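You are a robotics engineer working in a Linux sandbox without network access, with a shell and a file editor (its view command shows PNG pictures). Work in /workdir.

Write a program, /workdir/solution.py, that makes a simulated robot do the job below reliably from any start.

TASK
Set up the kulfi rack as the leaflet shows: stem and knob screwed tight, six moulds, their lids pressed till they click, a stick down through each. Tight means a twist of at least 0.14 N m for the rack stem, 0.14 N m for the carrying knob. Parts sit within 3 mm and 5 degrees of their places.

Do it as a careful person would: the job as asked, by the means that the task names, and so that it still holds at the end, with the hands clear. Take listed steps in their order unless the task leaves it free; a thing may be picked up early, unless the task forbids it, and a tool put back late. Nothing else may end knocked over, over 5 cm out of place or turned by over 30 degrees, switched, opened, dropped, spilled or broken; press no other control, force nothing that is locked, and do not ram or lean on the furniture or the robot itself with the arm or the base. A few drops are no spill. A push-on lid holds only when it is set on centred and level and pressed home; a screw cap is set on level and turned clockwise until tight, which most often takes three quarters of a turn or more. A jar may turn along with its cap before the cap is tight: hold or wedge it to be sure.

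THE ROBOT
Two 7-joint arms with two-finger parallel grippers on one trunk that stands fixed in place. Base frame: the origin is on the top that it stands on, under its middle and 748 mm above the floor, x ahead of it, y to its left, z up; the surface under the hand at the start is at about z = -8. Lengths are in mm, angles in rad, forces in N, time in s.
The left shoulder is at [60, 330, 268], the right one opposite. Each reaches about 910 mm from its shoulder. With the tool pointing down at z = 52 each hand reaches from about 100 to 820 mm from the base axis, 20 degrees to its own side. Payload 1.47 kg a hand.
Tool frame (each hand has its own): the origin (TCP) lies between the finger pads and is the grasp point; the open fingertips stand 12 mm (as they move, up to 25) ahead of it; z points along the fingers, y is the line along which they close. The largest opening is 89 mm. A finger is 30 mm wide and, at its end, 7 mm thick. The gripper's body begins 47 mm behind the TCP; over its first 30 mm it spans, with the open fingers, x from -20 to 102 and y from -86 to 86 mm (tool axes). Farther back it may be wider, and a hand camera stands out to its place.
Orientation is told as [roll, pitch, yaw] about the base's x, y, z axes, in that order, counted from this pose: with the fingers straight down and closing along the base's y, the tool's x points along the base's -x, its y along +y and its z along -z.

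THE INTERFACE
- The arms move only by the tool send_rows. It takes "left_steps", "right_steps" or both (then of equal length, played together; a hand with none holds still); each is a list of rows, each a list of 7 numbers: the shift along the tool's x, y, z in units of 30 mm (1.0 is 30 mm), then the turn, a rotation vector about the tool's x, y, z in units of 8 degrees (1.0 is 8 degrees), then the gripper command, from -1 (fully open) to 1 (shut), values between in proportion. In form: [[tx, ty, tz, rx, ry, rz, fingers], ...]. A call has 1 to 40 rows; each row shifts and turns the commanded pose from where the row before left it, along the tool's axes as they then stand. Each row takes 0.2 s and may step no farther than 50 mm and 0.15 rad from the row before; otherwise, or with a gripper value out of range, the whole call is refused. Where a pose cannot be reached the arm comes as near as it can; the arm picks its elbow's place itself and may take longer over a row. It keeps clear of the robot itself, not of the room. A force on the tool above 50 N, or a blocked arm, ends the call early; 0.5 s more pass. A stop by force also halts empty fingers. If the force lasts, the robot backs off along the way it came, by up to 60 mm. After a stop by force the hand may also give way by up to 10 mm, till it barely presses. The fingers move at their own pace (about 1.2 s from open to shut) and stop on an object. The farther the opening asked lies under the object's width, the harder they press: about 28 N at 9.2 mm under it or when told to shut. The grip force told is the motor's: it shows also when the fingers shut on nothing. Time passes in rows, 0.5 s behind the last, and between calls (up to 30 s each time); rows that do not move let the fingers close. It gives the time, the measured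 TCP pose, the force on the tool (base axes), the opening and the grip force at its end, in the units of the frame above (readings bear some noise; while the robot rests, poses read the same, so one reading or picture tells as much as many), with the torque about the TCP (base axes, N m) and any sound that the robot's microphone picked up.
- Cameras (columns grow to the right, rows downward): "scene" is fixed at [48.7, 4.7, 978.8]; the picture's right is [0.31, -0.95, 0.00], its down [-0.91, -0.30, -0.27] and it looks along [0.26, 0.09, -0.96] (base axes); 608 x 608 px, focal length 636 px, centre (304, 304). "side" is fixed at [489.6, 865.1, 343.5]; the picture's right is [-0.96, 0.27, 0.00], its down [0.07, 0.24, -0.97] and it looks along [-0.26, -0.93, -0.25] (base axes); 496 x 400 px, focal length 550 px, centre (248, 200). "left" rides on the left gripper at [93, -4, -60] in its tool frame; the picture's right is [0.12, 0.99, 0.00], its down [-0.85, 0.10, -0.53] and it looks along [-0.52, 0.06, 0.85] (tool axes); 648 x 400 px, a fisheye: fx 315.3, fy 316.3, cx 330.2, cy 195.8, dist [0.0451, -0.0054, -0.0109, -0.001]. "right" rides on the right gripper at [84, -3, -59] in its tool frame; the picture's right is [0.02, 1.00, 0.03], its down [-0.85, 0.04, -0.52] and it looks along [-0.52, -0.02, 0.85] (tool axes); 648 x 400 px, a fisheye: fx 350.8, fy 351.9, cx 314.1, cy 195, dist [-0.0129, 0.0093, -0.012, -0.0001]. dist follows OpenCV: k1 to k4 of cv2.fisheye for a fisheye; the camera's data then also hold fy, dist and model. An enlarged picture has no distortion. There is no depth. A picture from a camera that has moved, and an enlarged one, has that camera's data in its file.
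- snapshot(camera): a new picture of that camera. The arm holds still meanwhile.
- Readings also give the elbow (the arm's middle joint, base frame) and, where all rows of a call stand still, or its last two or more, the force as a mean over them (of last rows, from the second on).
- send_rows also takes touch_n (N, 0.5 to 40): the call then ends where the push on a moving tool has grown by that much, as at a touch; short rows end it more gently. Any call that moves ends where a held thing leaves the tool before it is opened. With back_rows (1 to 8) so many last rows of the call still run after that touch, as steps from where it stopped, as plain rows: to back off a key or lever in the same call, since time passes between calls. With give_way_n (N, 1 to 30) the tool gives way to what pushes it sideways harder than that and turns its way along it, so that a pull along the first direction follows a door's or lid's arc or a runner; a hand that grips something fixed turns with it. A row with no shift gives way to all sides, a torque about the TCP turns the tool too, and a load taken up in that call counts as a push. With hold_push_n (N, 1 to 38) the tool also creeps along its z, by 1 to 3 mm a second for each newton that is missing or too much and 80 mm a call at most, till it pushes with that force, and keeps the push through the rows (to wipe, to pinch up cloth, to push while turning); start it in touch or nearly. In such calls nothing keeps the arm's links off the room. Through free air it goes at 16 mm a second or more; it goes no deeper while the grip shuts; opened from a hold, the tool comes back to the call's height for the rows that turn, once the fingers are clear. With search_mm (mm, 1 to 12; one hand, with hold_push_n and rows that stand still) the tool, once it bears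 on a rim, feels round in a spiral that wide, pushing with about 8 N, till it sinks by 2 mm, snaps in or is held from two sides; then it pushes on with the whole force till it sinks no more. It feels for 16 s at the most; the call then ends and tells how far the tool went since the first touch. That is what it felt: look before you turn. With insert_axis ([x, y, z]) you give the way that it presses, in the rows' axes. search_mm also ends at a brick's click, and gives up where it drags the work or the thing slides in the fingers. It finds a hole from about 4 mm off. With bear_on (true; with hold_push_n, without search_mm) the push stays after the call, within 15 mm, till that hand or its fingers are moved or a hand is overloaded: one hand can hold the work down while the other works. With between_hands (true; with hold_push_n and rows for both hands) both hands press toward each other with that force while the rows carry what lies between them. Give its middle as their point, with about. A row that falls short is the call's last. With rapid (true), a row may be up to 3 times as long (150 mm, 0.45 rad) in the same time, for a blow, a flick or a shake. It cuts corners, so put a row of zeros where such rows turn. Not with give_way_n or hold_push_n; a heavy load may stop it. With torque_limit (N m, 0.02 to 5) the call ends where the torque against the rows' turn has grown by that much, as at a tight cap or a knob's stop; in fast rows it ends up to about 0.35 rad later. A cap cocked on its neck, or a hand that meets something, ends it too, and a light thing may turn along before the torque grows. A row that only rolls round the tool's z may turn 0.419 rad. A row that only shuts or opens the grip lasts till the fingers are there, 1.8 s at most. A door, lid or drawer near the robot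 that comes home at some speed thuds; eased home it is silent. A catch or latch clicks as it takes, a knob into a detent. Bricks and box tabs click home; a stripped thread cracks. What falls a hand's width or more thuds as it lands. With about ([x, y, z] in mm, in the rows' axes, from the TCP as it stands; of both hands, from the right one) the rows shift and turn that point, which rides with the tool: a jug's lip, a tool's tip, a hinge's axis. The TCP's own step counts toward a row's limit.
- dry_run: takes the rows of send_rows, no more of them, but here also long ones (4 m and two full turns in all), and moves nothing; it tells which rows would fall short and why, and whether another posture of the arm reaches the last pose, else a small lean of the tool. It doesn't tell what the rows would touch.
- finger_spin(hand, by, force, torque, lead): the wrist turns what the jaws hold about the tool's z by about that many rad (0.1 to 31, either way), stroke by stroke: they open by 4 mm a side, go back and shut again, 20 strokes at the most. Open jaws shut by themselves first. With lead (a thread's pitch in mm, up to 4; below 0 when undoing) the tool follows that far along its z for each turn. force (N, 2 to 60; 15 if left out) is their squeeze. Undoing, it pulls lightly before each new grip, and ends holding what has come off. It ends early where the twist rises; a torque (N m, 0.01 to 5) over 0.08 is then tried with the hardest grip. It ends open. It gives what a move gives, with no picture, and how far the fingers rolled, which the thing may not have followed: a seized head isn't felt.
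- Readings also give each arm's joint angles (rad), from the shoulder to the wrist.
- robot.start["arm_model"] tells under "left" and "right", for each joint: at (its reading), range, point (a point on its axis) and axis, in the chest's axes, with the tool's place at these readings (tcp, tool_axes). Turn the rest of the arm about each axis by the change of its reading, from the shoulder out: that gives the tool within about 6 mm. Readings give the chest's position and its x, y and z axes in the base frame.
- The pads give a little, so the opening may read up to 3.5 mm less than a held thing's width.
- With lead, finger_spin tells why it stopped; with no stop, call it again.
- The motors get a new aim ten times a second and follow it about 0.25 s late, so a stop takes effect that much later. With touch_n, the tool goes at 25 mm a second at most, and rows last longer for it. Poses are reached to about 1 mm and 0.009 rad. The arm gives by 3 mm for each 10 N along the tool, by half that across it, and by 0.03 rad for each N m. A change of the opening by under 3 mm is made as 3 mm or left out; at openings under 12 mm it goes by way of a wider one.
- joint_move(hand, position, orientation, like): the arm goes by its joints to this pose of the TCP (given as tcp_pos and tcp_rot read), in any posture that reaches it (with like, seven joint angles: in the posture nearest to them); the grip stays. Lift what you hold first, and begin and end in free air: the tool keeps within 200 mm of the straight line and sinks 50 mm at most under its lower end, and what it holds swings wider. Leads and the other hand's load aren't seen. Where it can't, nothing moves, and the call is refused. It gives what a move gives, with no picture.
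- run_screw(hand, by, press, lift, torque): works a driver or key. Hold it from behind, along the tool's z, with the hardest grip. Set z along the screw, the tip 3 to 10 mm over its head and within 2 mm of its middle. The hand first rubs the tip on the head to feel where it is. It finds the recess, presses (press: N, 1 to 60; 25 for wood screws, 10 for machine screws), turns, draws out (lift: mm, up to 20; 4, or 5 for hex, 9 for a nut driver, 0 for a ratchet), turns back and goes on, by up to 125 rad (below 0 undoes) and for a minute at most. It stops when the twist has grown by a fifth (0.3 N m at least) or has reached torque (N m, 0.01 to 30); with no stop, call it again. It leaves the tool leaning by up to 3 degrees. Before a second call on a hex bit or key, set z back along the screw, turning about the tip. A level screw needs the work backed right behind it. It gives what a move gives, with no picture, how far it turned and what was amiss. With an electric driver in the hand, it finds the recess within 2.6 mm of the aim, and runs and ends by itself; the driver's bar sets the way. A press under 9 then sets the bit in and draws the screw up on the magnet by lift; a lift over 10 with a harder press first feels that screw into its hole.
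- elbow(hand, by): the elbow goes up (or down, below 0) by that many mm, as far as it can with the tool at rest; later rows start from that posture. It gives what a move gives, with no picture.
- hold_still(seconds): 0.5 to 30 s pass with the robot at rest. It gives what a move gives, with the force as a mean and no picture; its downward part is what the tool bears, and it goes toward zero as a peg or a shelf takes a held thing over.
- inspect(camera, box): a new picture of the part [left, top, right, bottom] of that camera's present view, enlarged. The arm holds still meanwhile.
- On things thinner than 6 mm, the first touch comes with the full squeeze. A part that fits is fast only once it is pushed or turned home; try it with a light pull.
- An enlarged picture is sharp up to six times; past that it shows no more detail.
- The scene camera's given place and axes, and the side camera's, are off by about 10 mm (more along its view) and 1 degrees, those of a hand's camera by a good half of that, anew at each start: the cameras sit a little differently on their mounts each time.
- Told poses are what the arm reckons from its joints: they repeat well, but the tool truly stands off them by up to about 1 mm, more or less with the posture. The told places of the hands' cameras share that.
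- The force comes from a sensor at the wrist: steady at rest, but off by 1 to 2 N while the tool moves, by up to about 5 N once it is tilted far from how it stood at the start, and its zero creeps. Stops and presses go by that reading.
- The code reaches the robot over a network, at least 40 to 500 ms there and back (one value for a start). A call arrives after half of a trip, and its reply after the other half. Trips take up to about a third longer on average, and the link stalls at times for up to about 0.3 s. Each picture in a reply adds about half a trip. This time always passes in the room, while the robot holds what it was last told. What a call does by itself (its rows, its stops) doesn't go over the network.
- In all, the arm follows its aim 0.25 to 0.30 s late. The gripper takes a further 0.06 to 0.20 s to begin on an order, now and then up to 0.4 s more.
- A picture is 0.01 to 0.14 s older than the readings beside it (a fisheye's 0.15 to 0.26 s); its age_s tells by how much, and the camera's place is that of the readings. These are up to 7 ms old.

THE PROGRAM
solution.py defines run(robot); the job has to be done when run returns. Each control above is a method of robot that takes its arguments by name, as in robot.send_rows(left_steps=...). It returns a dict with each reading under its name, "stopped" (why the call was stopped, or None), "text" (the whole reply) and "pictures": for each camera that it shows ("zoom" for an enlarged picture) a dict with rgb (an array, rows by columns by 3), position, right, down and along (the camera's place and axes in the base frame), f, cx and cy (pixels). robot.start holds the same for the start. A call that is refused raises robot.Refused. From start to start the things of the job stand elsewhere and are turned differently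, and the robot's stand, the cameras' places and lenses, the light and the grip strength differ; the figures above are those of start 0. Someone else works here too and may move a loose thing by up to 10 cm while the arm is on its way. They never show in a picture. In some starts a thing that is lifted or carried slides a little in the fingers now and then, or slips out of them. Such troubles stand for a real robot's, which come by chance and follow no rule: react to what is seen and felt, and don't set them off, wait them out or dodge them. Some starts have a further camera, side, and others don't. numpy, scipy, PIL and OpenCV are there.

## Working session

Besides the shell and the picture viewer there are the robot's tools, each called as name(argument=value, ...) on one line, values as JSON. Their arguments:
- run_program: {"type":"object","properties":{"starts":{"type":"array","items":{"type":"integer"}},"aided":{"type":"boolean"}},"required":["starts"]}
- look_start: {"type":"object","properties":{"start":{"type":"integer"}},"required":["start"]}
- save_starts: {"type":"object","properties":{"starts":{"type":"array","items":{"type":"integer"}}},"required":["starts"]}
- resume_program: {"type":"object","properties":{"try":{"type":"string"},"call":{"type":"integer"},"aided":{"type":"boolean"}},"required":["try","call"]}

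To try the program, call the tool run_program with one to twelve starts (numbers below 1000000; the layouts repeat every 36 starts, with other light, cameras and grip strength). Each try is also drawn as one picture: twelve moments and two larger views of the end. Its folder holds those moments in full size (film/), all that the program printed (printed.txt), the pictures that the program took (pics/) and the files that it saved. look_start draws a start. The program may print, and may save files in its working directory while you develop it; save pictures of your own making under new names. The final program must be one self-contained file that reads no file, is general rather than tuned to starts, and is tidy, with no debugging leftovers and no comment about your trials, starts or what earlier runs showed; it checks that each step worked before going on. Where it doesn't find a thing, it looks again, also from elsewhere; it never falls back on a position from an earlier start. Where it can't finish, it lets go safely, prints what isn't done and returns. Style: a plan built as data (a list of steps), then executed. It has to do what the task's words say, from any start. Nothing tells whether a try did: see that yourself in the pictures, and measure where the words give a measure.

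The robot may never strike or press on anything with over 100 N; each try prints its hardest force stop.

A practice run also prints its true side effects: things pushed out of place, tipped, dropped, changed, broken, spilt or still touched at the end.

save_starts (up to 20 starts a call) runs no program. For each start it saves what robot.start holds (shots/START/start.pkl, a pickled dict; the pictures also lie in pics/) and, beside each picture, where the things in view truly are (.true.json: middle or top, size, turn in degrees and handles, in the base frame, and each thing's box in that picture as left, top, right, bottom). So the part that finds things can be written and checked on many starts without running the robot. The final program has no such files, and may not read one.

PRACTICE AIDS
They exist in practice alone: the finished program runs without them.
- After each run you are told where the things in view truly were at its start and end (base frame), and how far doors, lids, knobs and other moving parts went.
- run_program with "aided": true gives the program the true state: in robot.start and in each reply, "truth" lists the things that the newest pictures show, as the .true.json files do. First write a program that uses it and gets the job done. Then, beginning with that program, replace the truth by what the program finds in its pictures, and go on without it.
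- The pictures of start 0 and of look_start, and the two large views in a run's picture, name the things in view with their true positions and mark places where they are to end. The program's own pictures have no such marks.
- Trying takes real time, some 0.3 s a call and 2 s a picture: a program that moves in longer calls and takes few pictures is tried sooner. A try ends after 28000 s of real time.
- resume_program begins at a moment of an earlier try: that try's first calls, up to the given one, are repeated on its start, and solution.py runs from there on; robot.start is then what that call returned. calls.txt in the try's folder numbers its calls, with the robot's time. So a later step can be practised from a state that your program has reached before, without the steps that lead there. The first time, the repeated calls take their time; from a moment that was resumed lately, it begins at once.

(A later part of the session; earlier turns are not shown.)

run_program(starts=[251727,857638,259507,494720,693594,785378,649307,74428,64409,215790,422999,162552], aided=false)

```text
start 251727: the program ran to its end; ended at 1314 s after 715 calls; force stops 0; side effects: none; picture: runs/031_start251727/film.png
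truly, at the start (base frame, mm): mould rack middle [198.0, 58.0, 30.0], turned -91.0 degrees; kulfi mould middle [260.0, 221.0, 40.0], turned 161.0 degrees; bamboo stick middle [507.0, -23.0, 68.0], turned 78.0 degrees; kulfi mould middle [324.0, 243.0, 40.0], turned 162.0 degrees; bamboo stick middle [520.0, 21.0, 68.0], turned 78.0 degrees; kulfi mould middle [396.0, 145.0, 40.0], turned 169.0 degrees; bamboo stick middle [526.0, 66.0, 68.0], turned 78.0 degrees; kulfi mould middle [336.0, 355.0, 40.0], turned -143.0 degrees; bamboo stick middle [535.0, 111.0, 68.0], turned 78.0 degrees; kulfi mould middle [457.0, 109.0, 40.0], turned -31.0 degrees; bamboo stick middle [549.0, 154.0, 68.0], turned 78.0 degrees; kulfi mould middle [408.0, 327.0, 40.0], turned 153.0 degrees; bamboo stick middle [554.0, 200.0, 68.0], turned 78.0 degrees; rack stem middle [501.0, -116.0, 60.0], turned -53.0 degrees; carrying knob middle [383.0, -107.0, 17.0], turned -146.0 degrees; mould lid middle [286.0, -109.0, 9.0], turned 29.0 degrees
truly, at the end (base frame, mm): mould rack middle [288.0, 26.0, 32.0], turned -93.0 degrees; kulfi mould middle [235.0, 62.0, 45.0], turned 0.0 degrees; bamboo stick middle [344.0, 55.0, 73.0], turned 118.0 degrees; kulfi mould middle [232.0, -3.0, 45.0], turned 67.0 degrees; bamboo stick middle [292.0, 90.0, 73.0], turned -12.0 degrees; kulfi mould middle [345.0, 55.0, 45.0], turned -85.0 degrees; bamboo stick middle [235.0, 62.0, 73.0], turned 107.0 degrees; kulfi mould middle [341.0, -8.0, 45.0], turned -106.0 degrees; bamboo stick middle [232.0, -3.0, 73.0], turned 90.0 degrees; kulfi mould middle [292.0, 90.0, 45.0], turned -23.0 degrees; bamboo stick middle [348.0, -45.0, 3.0], turned 131.0 degrees; kulfi mould middle [285.0, -37.0, 45.0],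 turned 157.0 degrees; bamboo stick middle [285.0, -37.0, 73.0], turned 87.0 degrees; rack stem middle [288.0, 26.0, 105.0], turned -127.0 degrees; carrying knob middle [288.0, 26.0, 165.0], turned 141.0 degrees; mould lid middle [345.0, 55.0, 86.0], turned 35.0 degrees
set lid 3 on: the fingers missed the lid
put stick 5 in: stopped (left hand): the held thing left the tool; the commanded pose is now the measured one
put stick 6 in: no stick can be reached
put stick 6 in: no stick can be reached
put stick 6 in: no stick can be reached
put stick 6 in: no stick can be reached
Not done: put stick 6 in; take the hands clear

start 857638: the program ran to its end; ended at 1105 s after 668 calls; force stops 0; side effects: none; picture: runs/031_start857638/film.png
truly, at the start (base frame, mm): mould rack middle [297.0, -167.0, 34.0], turned -82.0 degrees; kulfi mould middle [97.0, 45.0, 33.0], turned -46.0 degrees; bamboo stick middle [473.0, -174.0, 68.0], turned 85.0 degrees; kulfi mould middle [80.0, -135.0, 33.0], turned -65.0 degrees; bamboo stick middle [475.0, -127.0, 68.0], turned 85.0 degrees; kulfi mould middle [313.0, 48.0, 41.0], turned 56.0 degrees; bamboo stick middle [478.0, -84.0, 68.0], turned 85.0 degrees; kulfi mould middle [240.0, 176.0, 41.0], turned -62.0 degrees; bamboo stick middle [485.0, -42.0, 68.0], turned 85.0 degrees; kulfi mould middle [418.0, -45.0, 41.0], turned 141.0 degrees; bamboo stick middle [488.0, -2.0, 68.0], turned 85.0 degrees; kulfi mould middle [380.0, 152.0, 41.0], turned -80.0 degrees; bamboo stick middle [492.0, 44.0, 68.0], turned 85.0 degrees; rack stem middle [479.0, -295.0, 60.0], turned 153.0 degrees; carrying knob middle [495.0, -358.0, 19.0], turned 152.0 degrees; mould lid middle [268.0, -480.0, 12.0], turned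 139.0 degrees
truly, at the end (base frame, mm): mould rack middle [299.0, -167.0, 34.0], turned -65.0 degrees; kulfi mould middle [265.0, -217.0, 46.0], turned -158.0 degrees; bamboo stick middle [334.0, -118.0, 73.0], turned 109.0 degrees; kulfi mould middle [240.0, -162.0, 46.0], turned 122.0 degrees; bamboo stick middle [274.0, -113.0, 73.0], turned 165.0 degrees; kulfi mould middle [274.0, -113.0, 46.0], turned 154.0 degrees; bamboo stick middle [239.0, -163.0, 73.0], turned 57.0 degrees; kulfi mould middle [359.0, -172.0, 46.0], turned -21.0 degrees; bamboo stick middle [266.0, -217.0, 73.0], turned 95.0 degrees; kulfi mould middle [334.0, -118.0, 46.0], turned 38.0 degrees; bamboo stick middle [324.0, -221.0, 73.0], turned 126.0 degrees; kulfi mould middle [325.0, -221.0, 46.0], turned -40.0 degrees; bamboo stick middle [360.0, -172.0, 73.0], turned 125.0 degrees; rack stem middle [299.0, -167.0, 103.0], turned -147.0 degrees; carrying knob middle [299.0, -167.0, 160.0], turned -169.0 degrees; mould lid middle [359.0, -172.0, 85.0], turned 162.0 degrees
put mould 6 in: the mould isn't where it was
The kulfi rack is set up.

start 259507: the program ran to its end; ended at 1044 s after 632 calls; force stops 0; side effects: none; picture: runs/031_start259507/film.png
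truly, at the start (base frame, mm): mould rack middle [343.0, -96.0, 33.0], turned -69.0 degrees; kulfi mould middle [80.0, 29.0, 32.0], turned -92.0 degrees; bamboo stick middle [544.0, -80.0, 67.0], turned 105.0 degrees; kulfi mould middle [266.0, 26.0, 40.0], turned 42.0 degrees; bamboo stick middle [534.0, -34.0, 67.0], turned 105.0 degrees; kulfi mould middle [192.0, 123.0, 40.0], turned -24.0 degrees; bamboo stick middle [523.0, 7.0, 67.0], turned 105.0 degrees; kulfi mould middle [328.0, 57.0, 40.0], turned -47.0 degrees; bamboo stick middle [512.0, 47.0, 67.0], turned 105.0 degrees; kulfi mould middle [413.0, 49.0, 40.0], turned 67.0 degrees; bamboo stick middle [501.0, 89.0, 67.0], turned 105.0 degrees; kulfi mould middle [439.0, 240.0, 40.0], turned 175.0 degrees; bamboo stick middle [490.0, 132.0, 67.0], turned 105.0 degrees; rack stem middle [535.0, -147.0, 59.0], turned -6.0 degrees; carrying knob middle [455.0, -107.0, 18.0], turned -74.0 degrees; mould lid middle [322.0, -297.0, 11.0], turned 106.0 degrees
truly, at the end (base frame, mm): mould rack middle [348.0, -91.0, 33.0], turned -79.0 degrees; kulfi mould middle [359.0, -150.0, 45.0], turned -174.0 degrees; bamboo stick middle [336.0, -33.0, 72.0], turned 171.0 degrees; kulfi mould middle [392.0, -52.0, 45.0], turned -100.0 degrees; bamboo stick middle [392.0, -52.0, 72.0], turned 113.0 degrees; kulfi mould middle [303.0, -131.0, 45.0], turned -175.0 degrees; bamboo stick middle [291.0, -72.0, 72.0], turned 70.0 degrees; kulfi mould middle [336.0, -33.0, 45.0], turned 43.0 degrees; bamboo stick middle [303.0, -131.0, 72.0], turned 161.0 degrees; kulfi mould middle [291.0, -72.0, 45.0], turned 94.0 degrees; bamboo stick middle [359.0, -151.0, 72.0], turned 37.0 degrees; kulfi mould middle [405.0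, -110.0, 45.0], turned -107.0 degrees; bamboo stick middle [405.0, -111.0, 72.0], turned 140.0 degrees; rack stem middle [348.0, -91.0, 102.0], turned -57.0 degrees; carrying knob middle [348.0, -91.0, 158.0], turned 112.0 degrees; mould lid middle [291.0, -72.0, 84.0], turned -110.0 degrees
The kulfi rack is set up.

start 494720: the program ran to its end; ended at 1195 s after 668 calls; force stops 0; side effects: none; picture: runs/031_start494720/film.png
truly, at the start (base frame, mm): mould rack middle [237.0, 78.0, 37.0], turned 101.0 degrees; kulfi mould middle [241.0, 372.0, 46.0], turned 35.0 degrees; bamboo stick middle [490.0, -17.0, 76.0], turned 85.0 degrees; kulfi mould middle [217.0, 277.0, 46.0], turned -91.0 degrees; bamboo stick middle [495.0, 31.0, 76.0], turned 85.0 degrees; kulfi mould middle [348.0, 312.0, 46.0], turned 84.0 degrees; bamboo stick middle [499.0, 79.0, 76.0], turned 85.0 degrees; kulfi mould middle [283.0, 249.0, 46.0], turned 164.0 degrees; bamboo stick middle [503.0, 127.0, 76.0], turned 85.0 degrees; kulfi mould middle [391.0, -98.0, 46.0], turned -169.0 degrees; bamboo stick middle [508.0, 176.0, 76.0], turned 85.0 degrees; kulfi mould middle [443.0, 343.0, 46.0], turned -169.0 degrees; bamboo stick middle [512.0, 223.0, 76.0], turned 85.0 degrees; rack stem middle [477.0, -101.0, 66.0], turned 136.0 degrees; carrying knob middle [411.0, -200.0, 21.0], turned -67.0 degrees; mould lid middle [243.0, -87.0, 13.0], turned -101.0 degrees
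truly, at the end (base frame, mm): mould rack middle [274.0, 73.0, 37.0], turned 101.0 degrees; kulfi mould middle [287.0, 8.0, 51.0], turned 91.0 degrees; bamboo stick middle [210.0, 94.0, 81.0], turned -26.0 degrees; kulfi mould middle [261.0, 139.0, 51.0], turned 15.0 degrees; bamboo stick middle [323.0, 118.0, 81.0], turned 106.0 degrees; kulfi mould middle [224.0, 28.0, 51.0], turned 99.0 degrees; bamboo stick middle [261.0, 139.0, 81.0], turned 50.0 degrees; kulfi mould middle [324.0, 117.0, 51.0], turned 5.0 degrees; bamboo stick middle [224.0, 28.0, 81.0], turned 80.0 degrees; kulfi mould middle [211.0, 94.0, 51.0], turned -43.0 degrees; bamboo stick middle [287.0, 9.0, 81.0], turned 98.0 degrees; kulfi mould middle [338.0, 52.0, 51.0], turned -143.0 degrees; bamboo stick middle [337.0, 51.0, 81.0], turned 121.0 degrees; rack stem middle [274.0, 73.0, 115.0], turned -40.0 degrees; carrying knob middle [274.0, 73.0, 178.0], turned 176.0 degrees; mould lid middle [261.0, 139.0, 94.0], turned -6.0 degrees
put mould 6 in: the mould isn't where it was
put stick 4 in: stopped in row 5 (left hand): the held thing left the tool; the commanded pose is now the measured one
The kulfi rack is set up.

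start 693594: the program ran to its end; ended at 1272 s after 740 calls; force stops 0; side effects: none; picture: runs/031_start693594/film.png
truly, at the start (base frame, mm): mould rack middle [204.0, 94.0, 28.0], turned 81.0 degrees; kulfi mould middle [314.0, 346.0, 37.0], turned 36.0 degrees; bamboo stick middle [512.0, 61.0, 66.0], turned 83.0 degrees; kulfi mould middle [224.0, 460.0, 29.0], turned 112.0 degrees; bamboo stick middle [518.0, 106.0, 66.0], turned 83.0 degrees; kulfi mould middle [207.0, 346.0, 29.0], turned -39.0 degrees; bamboo stick middle [524.0, 151.0, 66.0], turned 83.0 degrees; kulfi mould middle [186.0, 220.0, 9.0], turned 88.0 degrees; bamboo stick middle [529.0, 196.0, 66.0], turned 83.0 degrees; kulfi mould middle [462.0, 170.0, 37.0], turned -121.0 degrees; bamboo stick middle [535.0, 241.0, 66.0], turned 83.0 degrees; kulfi mould middle [377.0, 391.0, 37.0], turned 130.0 degrees; bamboo stick middle [541.0, 286.0, 66.0], turned 83.0 degrees; rack stem middle [517.0, -46.0, 57.0], turned 38.0 degrees; carrying knob middle [517.0, -115.0, 14.0], turned 176.0 degrees; mould lid middle [234.0, -120.0, 6.0], turned 166.0 degrees
truly, at the end (base frame, mm): mould rack middle [292.0, 91.0, 29.0], turned 80.0 degrees; kulfi mould middle [302.0, 153.0, 42.0], turned 129.0 degrees; bamboo stick middle [350.0, 112.0, 71.0], turned 80.0 degrees; kulfi mould middle [282.0, 28.0, 42.0], turned 18.0 degrees; bamboo stick middle [302.0, 153.0, 71.0], turned 41.0 degrees; kulfi mould middle [243.0, 130.0, 42.0], turned -155.0 degrees; bamboo stick middle [244.0, 131.0, 71.0], turned 10.0 degrees; kulfi mould middle [340.0, 50.0, 42.0], turned -44.0 degrees; bamboo stick middle [232.0, 69.0, 71.0], turned 60.0 degrees; kulfi mould middle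 [351.0, 112.0, 42.0], turned 148.0 degrees; bamboo stick middle [282.0, 28.0, 71.0], turned 41.0 degrees; kulfi mould middle [232.0, 69.0, 42.0], turned 50.0 degrees; bamboo stick middle [340.0, 50.0, 71.0], turned 80.0 degrees; rack stem middle [292.0, 91.0, 102.0], turned -120.0 degrees; carrying knob middle [292.0, 91.0, 162.0], turned -102.0 degrees; mould lid middle [232.0, 69.0, 83.0], turned -94.0 degrees
put mould 3 in: stopped (right hand): the held thing left the tool; the commanded pose is now the measured one
put mould 6 in: the mould isn't where it was
The kulfi rack is set up.

start 785378: the program ran to its end; ended at 1014 s after 629 calls; force stops 0; side effects: none; picture: runs/031_start785378/film.png
truly, at the start (base frame, mm): mould rack middle [330.0, 68.0, 30.0], turned -93.0 degrees; kulfi mould middle [181.0, 69.0, 30.0], turned -115.0 degrees; bamboo stick middle [512.0, 52.0, 65.0], turned 90.0 degrees; kulfi mould middle [200.0, 321.0, 37.0], turned 105.0 degrees; bamboo stick middle [512.0, 97.0, 65.0], turned 90.0 degrees; kulfi mould middle [296.0, 349.0, 37.0], turned -65.0 degrees; bamboo stick middle [512.0, 142.0, 65.0], turned 90.0 degrees; kulfi mould middle [163.0, 200.0, 30.0], turned 50.0 degrees; bamboo stick middle [512.0, 185.0, 65.0], turned 90.0 degrees; kulfi mould middle [446.0, 113.0, 37.0], turned 71.0 degrees; bamboo stick middle [513.0, 228.0, 65.0], turned 90.0 degrees; kulfi mould middle [427.0, 317.0, 37.0], turned -33.0 degrees; bamboo stick middle [513.0, 274.0, 65.0], turned 90.0 degrees; rack stem middle [515.0, -24.0, 57.0], turned -102.0 degrees; carrying knob middle [547.0, -117.0, 15.0], turned -120.0 degrees; mould lid middle [303.0, -145.0, 7.0], turned 175.0 degrees
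truly, at the end (base frame, mm): mould rack middle [332.0, 72.0, 30.0], turned -82.0 degrees; kulfi mould middle [323.0, 133.0, 42.0], turned -49.0 degrees; bamboo stick middle [381.0, 110.0, 70.0], turned 58.0 degrees; kulfi mould middle [389.0, 50.0, 42.0], turned 128.0 degrees; bamboo stick middle [323.0, 132.0, 70.0], turned 38.0 degrees; kulfi mould middle [341.0, 12.0, 42.0], turned -52.0 degrees; bamboo stick middle [275.0, 94.0, 70.0], turned 20.0 degrees; kulfi mould middle [275.0, 94.0, 42.0], turned -121.0 degrees; bamboo stick middle [285.0, 33.0, 70.0], turned 75.0 degrees; kulfi mould middle [381.0, 110.0, 42.0], turned -79.0 degrees; bamboo stick middle [341.0, 12.0, 70.0], turned -6.0 degrees; kulfi mould middle [284.0, 33.0, 42.0], turned 4.0 degrees; bamboo stick middle [389.0, 50.0, 70.0], turned 49.0 degrees; rack stem middle [332.0, 72.0, 101.0], turned -3.0 degrees; carrying knob middle [332.0, 72.0, 159.0], turned -60.0 degrees; mould lid middle [323.0, 133.0, 82.0], turned -169.0 degrees
put mould 1 in: the mould isn't where it was
The kulfi rack is set up.

start 649307: the program ran to its end; ended at 1291 s after 676 calls; force stops 0; side effects: none; picture: runs/031_start649307/film.png
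truly, at the start (base frame, mm): mould rack middle [213.0, -9.0, 32.0], turned 152.0 degrees; kulfi mould middle [133.0, 240.0, 32.0], turned 128.0 degrees; bamboo stick middle [483.0, -74.0, 66.0], turned 94.0 degrees; kulfi mould middle [252.0, 204.0, 39.0], turned 74.0 degrees; bamboo stick middle [483.0, -35.0, 66.0], turned 94.0 degrees; kulfi mould middle [242.0, 308.0, 39.0], turned -81.0 degrees; bamboo stick middle [482.0, 8.0, 66.0], turned 94.0 degrees; kulfi mould middle [322.0, 183.0, 39.0], turned -14.0 degrees; bamboo stick middle [475.0, 50.0, 66.0], turned 94.0 degrees; kulfi mould middle [400.0, 115.0, 39.0], turned 70.0 degrees; bamboo stick middle [472.0, 96.0, 66.0], turned 94.0 degrees; kulfi mould middle [406.0, 297.0, 39.0], turned -106.0 degrees; bamboo stick middle [469.0, 135.0, 66.0], turned 94.0 degrees; rack stem middle [469.0, -156.0, 58.0], turned 157.0 degrees; carrying knob middle [357.0, 52.0, 18.0], turned 60.0 degrees; mould lid middle [223.0, -183.0, 10.0], turned -90.0 degrees
truly, at the end (base frame, mm): mould rack middle [237.0, -17.0, 32.0], turned 152.0 degrees; kulfi mould middle [187.0, -47.0, 44.0], turned 10.0 degrees; bamboo stick middle [186.0, -47.0, 71.0], turned 22.0 degrees; kulfi mould middle [184.0, 11.0, 44.0], turned -58.0 degrees; bamboo stick middle [235.0, 42.0, 71.0], turned -9.0 degrees; kulfi mould middle [238.0, -76.0, 44.0], turned -73.0 degrees; bamboo stick middle [287.0, 14.0, 71.0], turned 79.0 degrees; kulfi mould middle [235.0, 42.0, 44.0], turned 103.0 degrees; bamboo stick middle [184.0, 11.0, 71.0], turned 91.0 degrees; kulfi mould middle [287.0, 14.0, 44.0], turned 59.0 degrees; bamboo stick middle [239.0, -76.0, 71.0], turned 61.0 degrees; kulfi mould middle [289.0, -44.0, 44.0], turned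 -34.0 degrees; bamboo stick middle [288.0, -45.0, 71.0], turned 94.0 degrees; rack stem middle [237.0, -17.0, 101.0], turned -89.0 degrees; carrying knob middle [237.0, -17.0, 157.0], turned -37.0 degrees; mould lid middle [287.0, 14.0, 83.0], turned -162.0 degrees
The kulfi rack is set up.

start 74428: the program ran to its end; ended at 1205 s after 617 calls; force stops 0; side effects: none; picture: runs/031_start74428/film.png
truly, at the start (base frame, mm): mould rack middle [230.0, 3.0, 37.0], turned -158.0 degrees; kulfi mould middle [151.0, 279.0, 45.0], turned -111.0 degrees; bamboo stick middle [501.0, 50.0, 75.0], turned 101.0 degrees; kulfi mould middle [252.0, 260.0, 45.0], turned -139.0 degrees; bamboo stick middle [497.0, 97.0, 75.0], turned 101.0 degrees; kulfi mould middle [238.0, 165.0, 45.0], turned -80.0 degrees; bamboo stick middle [488.0, 143.0, 75.0], turned 101.0 degrees; kulfi mould middle [219.0, 320.0, 45.0], turned -30.0 degrees; bamboo stick middle [474.0, 188.0, 75.0], turned 101.0 degrees; kulfi mould middle [387.0, 109.0, 45.0], turned 112.0 degrees; bamboo stick middle [470.0, 235.0, 75.0], turned 101.0 degrees; kulfi mould middle [305.0, 327.0, 45.0], turned -91.0 degrees; bamboo stick middle [461.0, 281.0, 75.0], turned 101.0 degrees; rack stem middle [506.0, -67.0, 65.0], turned 103.0 degrees; carrying knob middle [543.0, -163.0, 21.0], turned -131.0 degrees; mould lid middle [221.0, -125.0, 13.0], turned 159.0 degrees
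truly, at the end (base frame, mm): mould rack middle [261.0, -1.0, 37.0], turned -158.0 degrees; kulfi mould middle [312.0, -42.0, 50.0], turned -49.0 degrees; bamboo stick middle [322.0, 23.0, 80.0], turned 130.0 degrees; kulfi mould middle [209.0, 40.0, 50.0], turned 33.0 degrees; bamboo stick middle [270.0, 64.0, 80.0], turned 47.0 degrees; kulfi mould middle [322.0, 23.0, 50.0], turned 93.0 degrees; bamboo stick middle [209.0, 40.0, 80.0], turned 101.0 degrees; kulfi mould middle [201.0, -25.0, 50.0], turned -107.0 degrees; bamboo stick middle [201.0, -25.0, 80.0], turned 114.0 degrees; kulfi mould middle [270.0, 64.0, 50.0], turned 146.0 degrees; bamboo stick middle [251.0, -65.0, 80.0], turned 17.0 degrees; kulfi mould middle [252.0, -65.0, 50.0], turned -45.0 degrees; bamboo stick middle [312.0, -42.0, 80.0], turned 61.0 degrees; rack stem middle [261.0, -1.0, 112.0], turned -51.0 degrees; carrying knob middle [261.0, -1.0, 174.0], turned -137.0 degrees; mould lid middle [322.0, 23.0, 93.0], turned -89.0 degrees
The kulfi rack is set up.

start 64409: the program ran to its end; ended at 1041 s after 656 calls; force stops 0; side effects: none; picture: runs/031_start64409/film.png
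truly, at the start (base frame, mm): mould rack middle [238.0, -20.0, 37.0], turned -7.0 degrees; kulfi mould middle [144.0, 194.0, 38.0], turned -2.0 degrees; bamboo stick middle [503.0, -24.0, 76.0], turned 98.0 degrees; kulfi mould middle [269.0, 120.0, 46.0], turned -56.0 degrees; bamboo stick middle [498.0, 27.0, 76.0], turned 98.0 degrees; kulfi mould middle [206.0, 322.0, 46.0], turned 93.0 degrees; bamboo stick middle [491.0, 71.0, 76.0], turned 98.0 degrees; kulfi mould middle [189.0, 110.0, 46.0], turned -16.0 degrees; bamboo stick middle [486.0, 120.0, 76.0], turned 98.0 degrees; kulfi mould middle [412.0, 175.0, 46.0], turned 135.0 degrees; bamboo stick middle [480.0, 168.0, 76.0], turned 98.0 degrees; kulfi mould middle [399.0, 261.0, 46.0], turned -46.0 degrees; bamboo stick middle [473.0, 215.0, 76.0], turned 98.0 degrees; rack stem middle [509.0, -108.0, 66.0], turned -138.0 degrees; carrying knob middle [415.0, 25.0, 21.0], turned -165.0 degrees; mould lid middle [272.0, -178.0, 13.0], turned 77.0 degrees
truly, at the end (base frame, mm): mould rack middle [267.0, -10.0, 37.0], turned -4.0 degrees; kulfi mould middle [230.0, -65.0, 51.0], turned -64.0 degrees; bamboo stick middle [239.0, 49.0, 81.0], turned -168.0 degrees; kulfi mould middle [305.0, 46.0, 51.0], turned 6.0 degrees; bamboo stick middle [304.0, 46.0, 81.0], turned 122.0 degrees; kulfi mould middle [334.0, -14.0, 51.0], turned 131.0 degrees; bamboo stick middle [201.0, -5.0, 81.0], turned 45.0 degrees; kulfi mould middle [239.0, 50.0, 51.0], turned 86.0 degrees; bamboo stick middle [230.0, -65.0, 81.0], turned 59.0 degrees; kulfi mould middle [201.0, -5.0, 51.0], turned 153.0 degrees; bamboo stick middle [296.0, -70.0, 81.0], turned 56.0 degrees; kulfi mould middle [296.0, -70.0, 51.0],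 turned 3.0 degrees; bamboo stick middle [334.0, -15.0, 81.0], turned 118.0 degrees; rack stem middle [267.0, -10.0, 114.0], turned -159.0 degrees; carrying knob middle [267.0, -10.0, 177.0], turned -12.0 degrees; mould lid middle [239.0, 50.0, 94.0], turned 159.0 degrees
put stick 2 in: stopped in row 5 (left hand): the held thing left the tool; the commanded pose is now the measured one
The kulfi rack is set up.

start 215790: the program ran to its end; ended at 1233 s after 642 calls; force stops 0; side effects: none; picture: runs/031_start215790/film.png
truly, at the start (base frame, mm): mould rack middle [326.0, 74.0, 31.0], turned -101.0 degrees; kulfi mould middle [161.0, 56.0, 31.0], turned 27.0 degrees; bamboo stick middle [559.0, 197.0, 66.0], turned -111.0 degrees; kulfi mould middle [291.0, 213.0, 39.0], turned -160.0 degrees; bamboo stick middle [544.0, 157.0, 66.0], turned -111.0 degrees; kulfi mould middle [325.0, 364.0, 39.0], turned -81.0 degrees; bamboo stick middle [528.0, 117.0, 66.0], turned -111.0 degrees; kulfi mould middle [310.0, 287.0, 39.0], turned -93.0 degrees; bamboo stick middle [513.0, 77.0, 66.0], turned -111.0 degrees; kulfi mould middle [433.0, 171.0, 39.0], turned 29.0 degrees; bamboo stick middle [497.0, 38.0, 66.0], turned -111.0 degrees; kulfi mould middle [509.0, 343.0, 39.0], turned 50.0 degrees; bamboo stick middle [482.0, -2.0, 66.0], turned -111.0 degrees; rack stem middle [468.0, -88.0, 57.0], turned -124.0 degrees; carrying knob middle [418.0, 3.0, 17.0], turned 146.0 degrees; mould lid middle [87.0, 72.0, 2.0], turned -130.0 degrees
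truly, at the end (base frame, mm): mould rack middle [329.0, 71.0, 31.0], turned -98.0 degrees; kulfi mould middle [283.0, 108.0, 44.0], turned -100.0 degrees; bamboo stick middle [376.0, 34.0, 71.0], turned -139.0 degrees; kulfi mould middle [338.0, 130.0, 44.0], turned -37.0 degrees; bamboo stick middle [320.0, 13.0, 71.0], turned -177.0 degrees; kulfi mould middle [321.0, 12.0, 44.0], turned -148.0 degrees; bamboo stick middle [274.0, 49.0, 71.0], turned -123.0 degrees; kulfi mould middle [274.0, 49.0, 44.0], turned 160.0 degrees; bamboo stick middle [282.0, 108.0, 71.0], turned 159.0 degrees; kulfi mould middle [384.0, 94.0, 44.0], turned -36.0 degrees; bamboo stick middle [339.0, 130.0, 71.0], turned -85.0 degrees; kulfi mould middle [376.0, 34.0, 44.0], turned 52.0 degrees; bamboo stick middle [384.0, 94.0, 71.0], turned -113.0 degrees; rack stem middle [329.0, 71.0, 101.0], turned 161.0 degrees; carrying knob middle [329.0, 71.0, 157.0], turned -113.0 degrees; mould lid middle [283.0, 108.0, 82.0], turned -65.0 degrees
The kulfi rack is set up.

start 422999: the program ran to its end; ended at 1312 s after 744 calls; force stops 0; side effects: none; picture: runs/031_start422999/film.png
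truly, at the start (base frame, mm): mould rack middle [303.0, -36.0, 36.0], turned -77.0 degrees; kulfi mould middle [237.0, 219.0, 44.0], turned 3.0 degrees; bamboo stick middle [498.0, -87.0, 74.0], turned 88.0 degrees; kulfi mould middle [131.0, -28.0, 37.0], turned 72.0 degrees; bamboo stick middle [500.0, -40.0, 74.0], turned 88.0 degrees; kulfi mould middle [269.0, 93.0, 44.0], turned 6.0 degrees; bamboo stick middle [502.0, 7.0, 74.0], turned 88.0 degrees; kulfi mould middle [98.0, 189.0, 37.0], turned 67.0 degrees; bamboo stick middle [503.0, 53.0, 74.0], turned 88.0 degrees; kulfi mould middle [435.0, -78.0, 44.0], turned 131.0 degrees; bamboo stick middle [505.0, 100.0, 74.0], turned 88.0 degrees; kulfi mould middle [515.0, 234.0, 44.0], turned -53.0 degrees; bamboo stick middle [507.0, 143.0, 74.0], turned 83.0 degrees; rack stem middle [504.0, -173.0, 65.0], turned 13.0 degrees; carrying knob middle [426.0, -160.0, 20.0], turned 23.0 degrees; mould lid middle [217.0, -355.0, 12.0], turned -70.0 degrees
truly, at the end (base frame, mm): mould rack middle [306.0, -33.0, 36.0], turned -73.0 degrees; kulfi mould middle [371.0, -47.0, 49.0], turned 105.0 degrees; bamboo stick middle [242.0, -18.0, 79.0], turned 115.0 degrees; kulfi mould middle [242.0, -18.0, 49.0], turned -152.0 degrees; bamboo stick middle [350.0, 15.0, 79.0], turned 110.0 degrees; kulfi mould middle [351.0, 15.0, 49.0], turned -97.0 degrees; bamboo stick middle [287.0, 29.0, 79.0], turned 58.0 degrees; kulfi mould middle [262.0, -82.0, 49.0], turned 4.0 degrees; bamboo stick middle [262.0, -82.0, 79.0], turned -152.0 degrees; kulfi mould middle [287.0, 29.0, 49.0], turned 130.0 degrees; bamboo stick middle [326.0, -96.0, 79.0], turned 58.0 degrees; kulfi mould middle [326.0, -96.0, 49.0], turned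 16.0 degrees; bamboo stick middle [370.0, -47.0, 79.0], turned 35.0 degrees; rack stem middle [306.0, -33.0, 112.0], turned -77.0 degrees; carrying knob middle [306.0, -33.0, 173.0], turned -16.0 degrees; mould lid middle [326.0, -96.0, 92.0], turned -166.0 degrees
put mould 4 in: the fingers missed the mould
put stick 5 in: stopped in row 5 (right hand): the held thing left the tool; the commanded pose is now the measured one
The kulfi rack is set up.

start 162552: the program ran to its end; ended at 1362 s after 798 calls; force stops 0; side effects: none; picture: runs/031_start162552/film.png
truly, at the start (base frame, mm): mould rack middle [242.0, -173.0, 36.0], turned -13.0 degrees; kulfi mould middle [221.0, 12.0, 44.0], turned -108.0 degrees; bamboo stick middle [478.0, -189.0, 76.0], turned 99.0 degrees; kulfi mould middle [155.0, 54.0, 44.0], turned -21.0 degrees; bamboo stick middle [470.0, -140.0, 76.0], turned 99.0 degrees; kulfi mould middle [66.0, -190.0, 37.0], turned -119.0 degrees; bamboo stick middle [462.0, -87.0, 76.0], turned 121.0 degrees; kulfi mould middle [228.0, 107.0, 44.0], turned -176.0 degrees; bamboo stick middle [456.0, -41.0, 76.0], turned 99.0 degrees; kulfi mould middle [385.0, -197.0, 44.0], turned -30.0 degrees; bamboo stick middle [446.0, 6.0, 76.0], turned 99.0 degrees; kulfi mould middle [337.0, 115.0, 44.0], turned 56.0 degrees; bamboo stick middle [435.0, 57.0, 76.0], turned 101.0 degrees; rack stem middle [493.0, -287.0, 66.0], turned -38.0 degrees; carrying knob middle [406.0, -117.0, 19.0], turned 6.0 degrees; mould lid middle [88.0, -437.0, 3.0], turned 165.0 degrees
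truly, at the end (base frame, mm): mould rack middle [244.0, -171.0, 36.0], turned -15.0 degrees; kulfi mould middle [178.0, -153.0, 50.0], turned -122.0 degrees; bamboo stick middle [179.0, -153.0, 81.0], turned 139.0 degrees; kulfi mould middle [195.0, -220.0, 50.0], turned -38.0 degrees; bamboo stick middle [293.0, -123.0, 81.0], turned 115.0 degrees; kulfi mould middle [226.0, -105.0, 50.0], turned -14.0 degrees; bamboo stick middle [226.0, -104.0, 81.0], turned 104.0 degrees; kulfi mould middle [261.0, -237.0, 50.0], turned -161.0 degrees; bamboo stick middle [195.0, -220.0, 81.0], turned 15.0 degrees; kulfi mould middle [293.0, -123.0, 50.0], turned -85.0 degrees; bamboo stick middle [261.0, -237.0, 81.0], turned -35.0 degrees; kulfi mould middle [311.0, -189.0, 50.0], turned 91.0 degrees; bamboo stick middle [311.0, -189.0, 81.0], turned 133.0 degrees; rack stem middle [244.0, -171.0, 116.0], turned -149.0 degrees; carrying knob middle [244.0, -171.0, 181.0], turned -141.0 degrees; mould lid middle [311.0, -189.0, 95.0], turned -122.0 degrees
The kulfi rack is set up.
```

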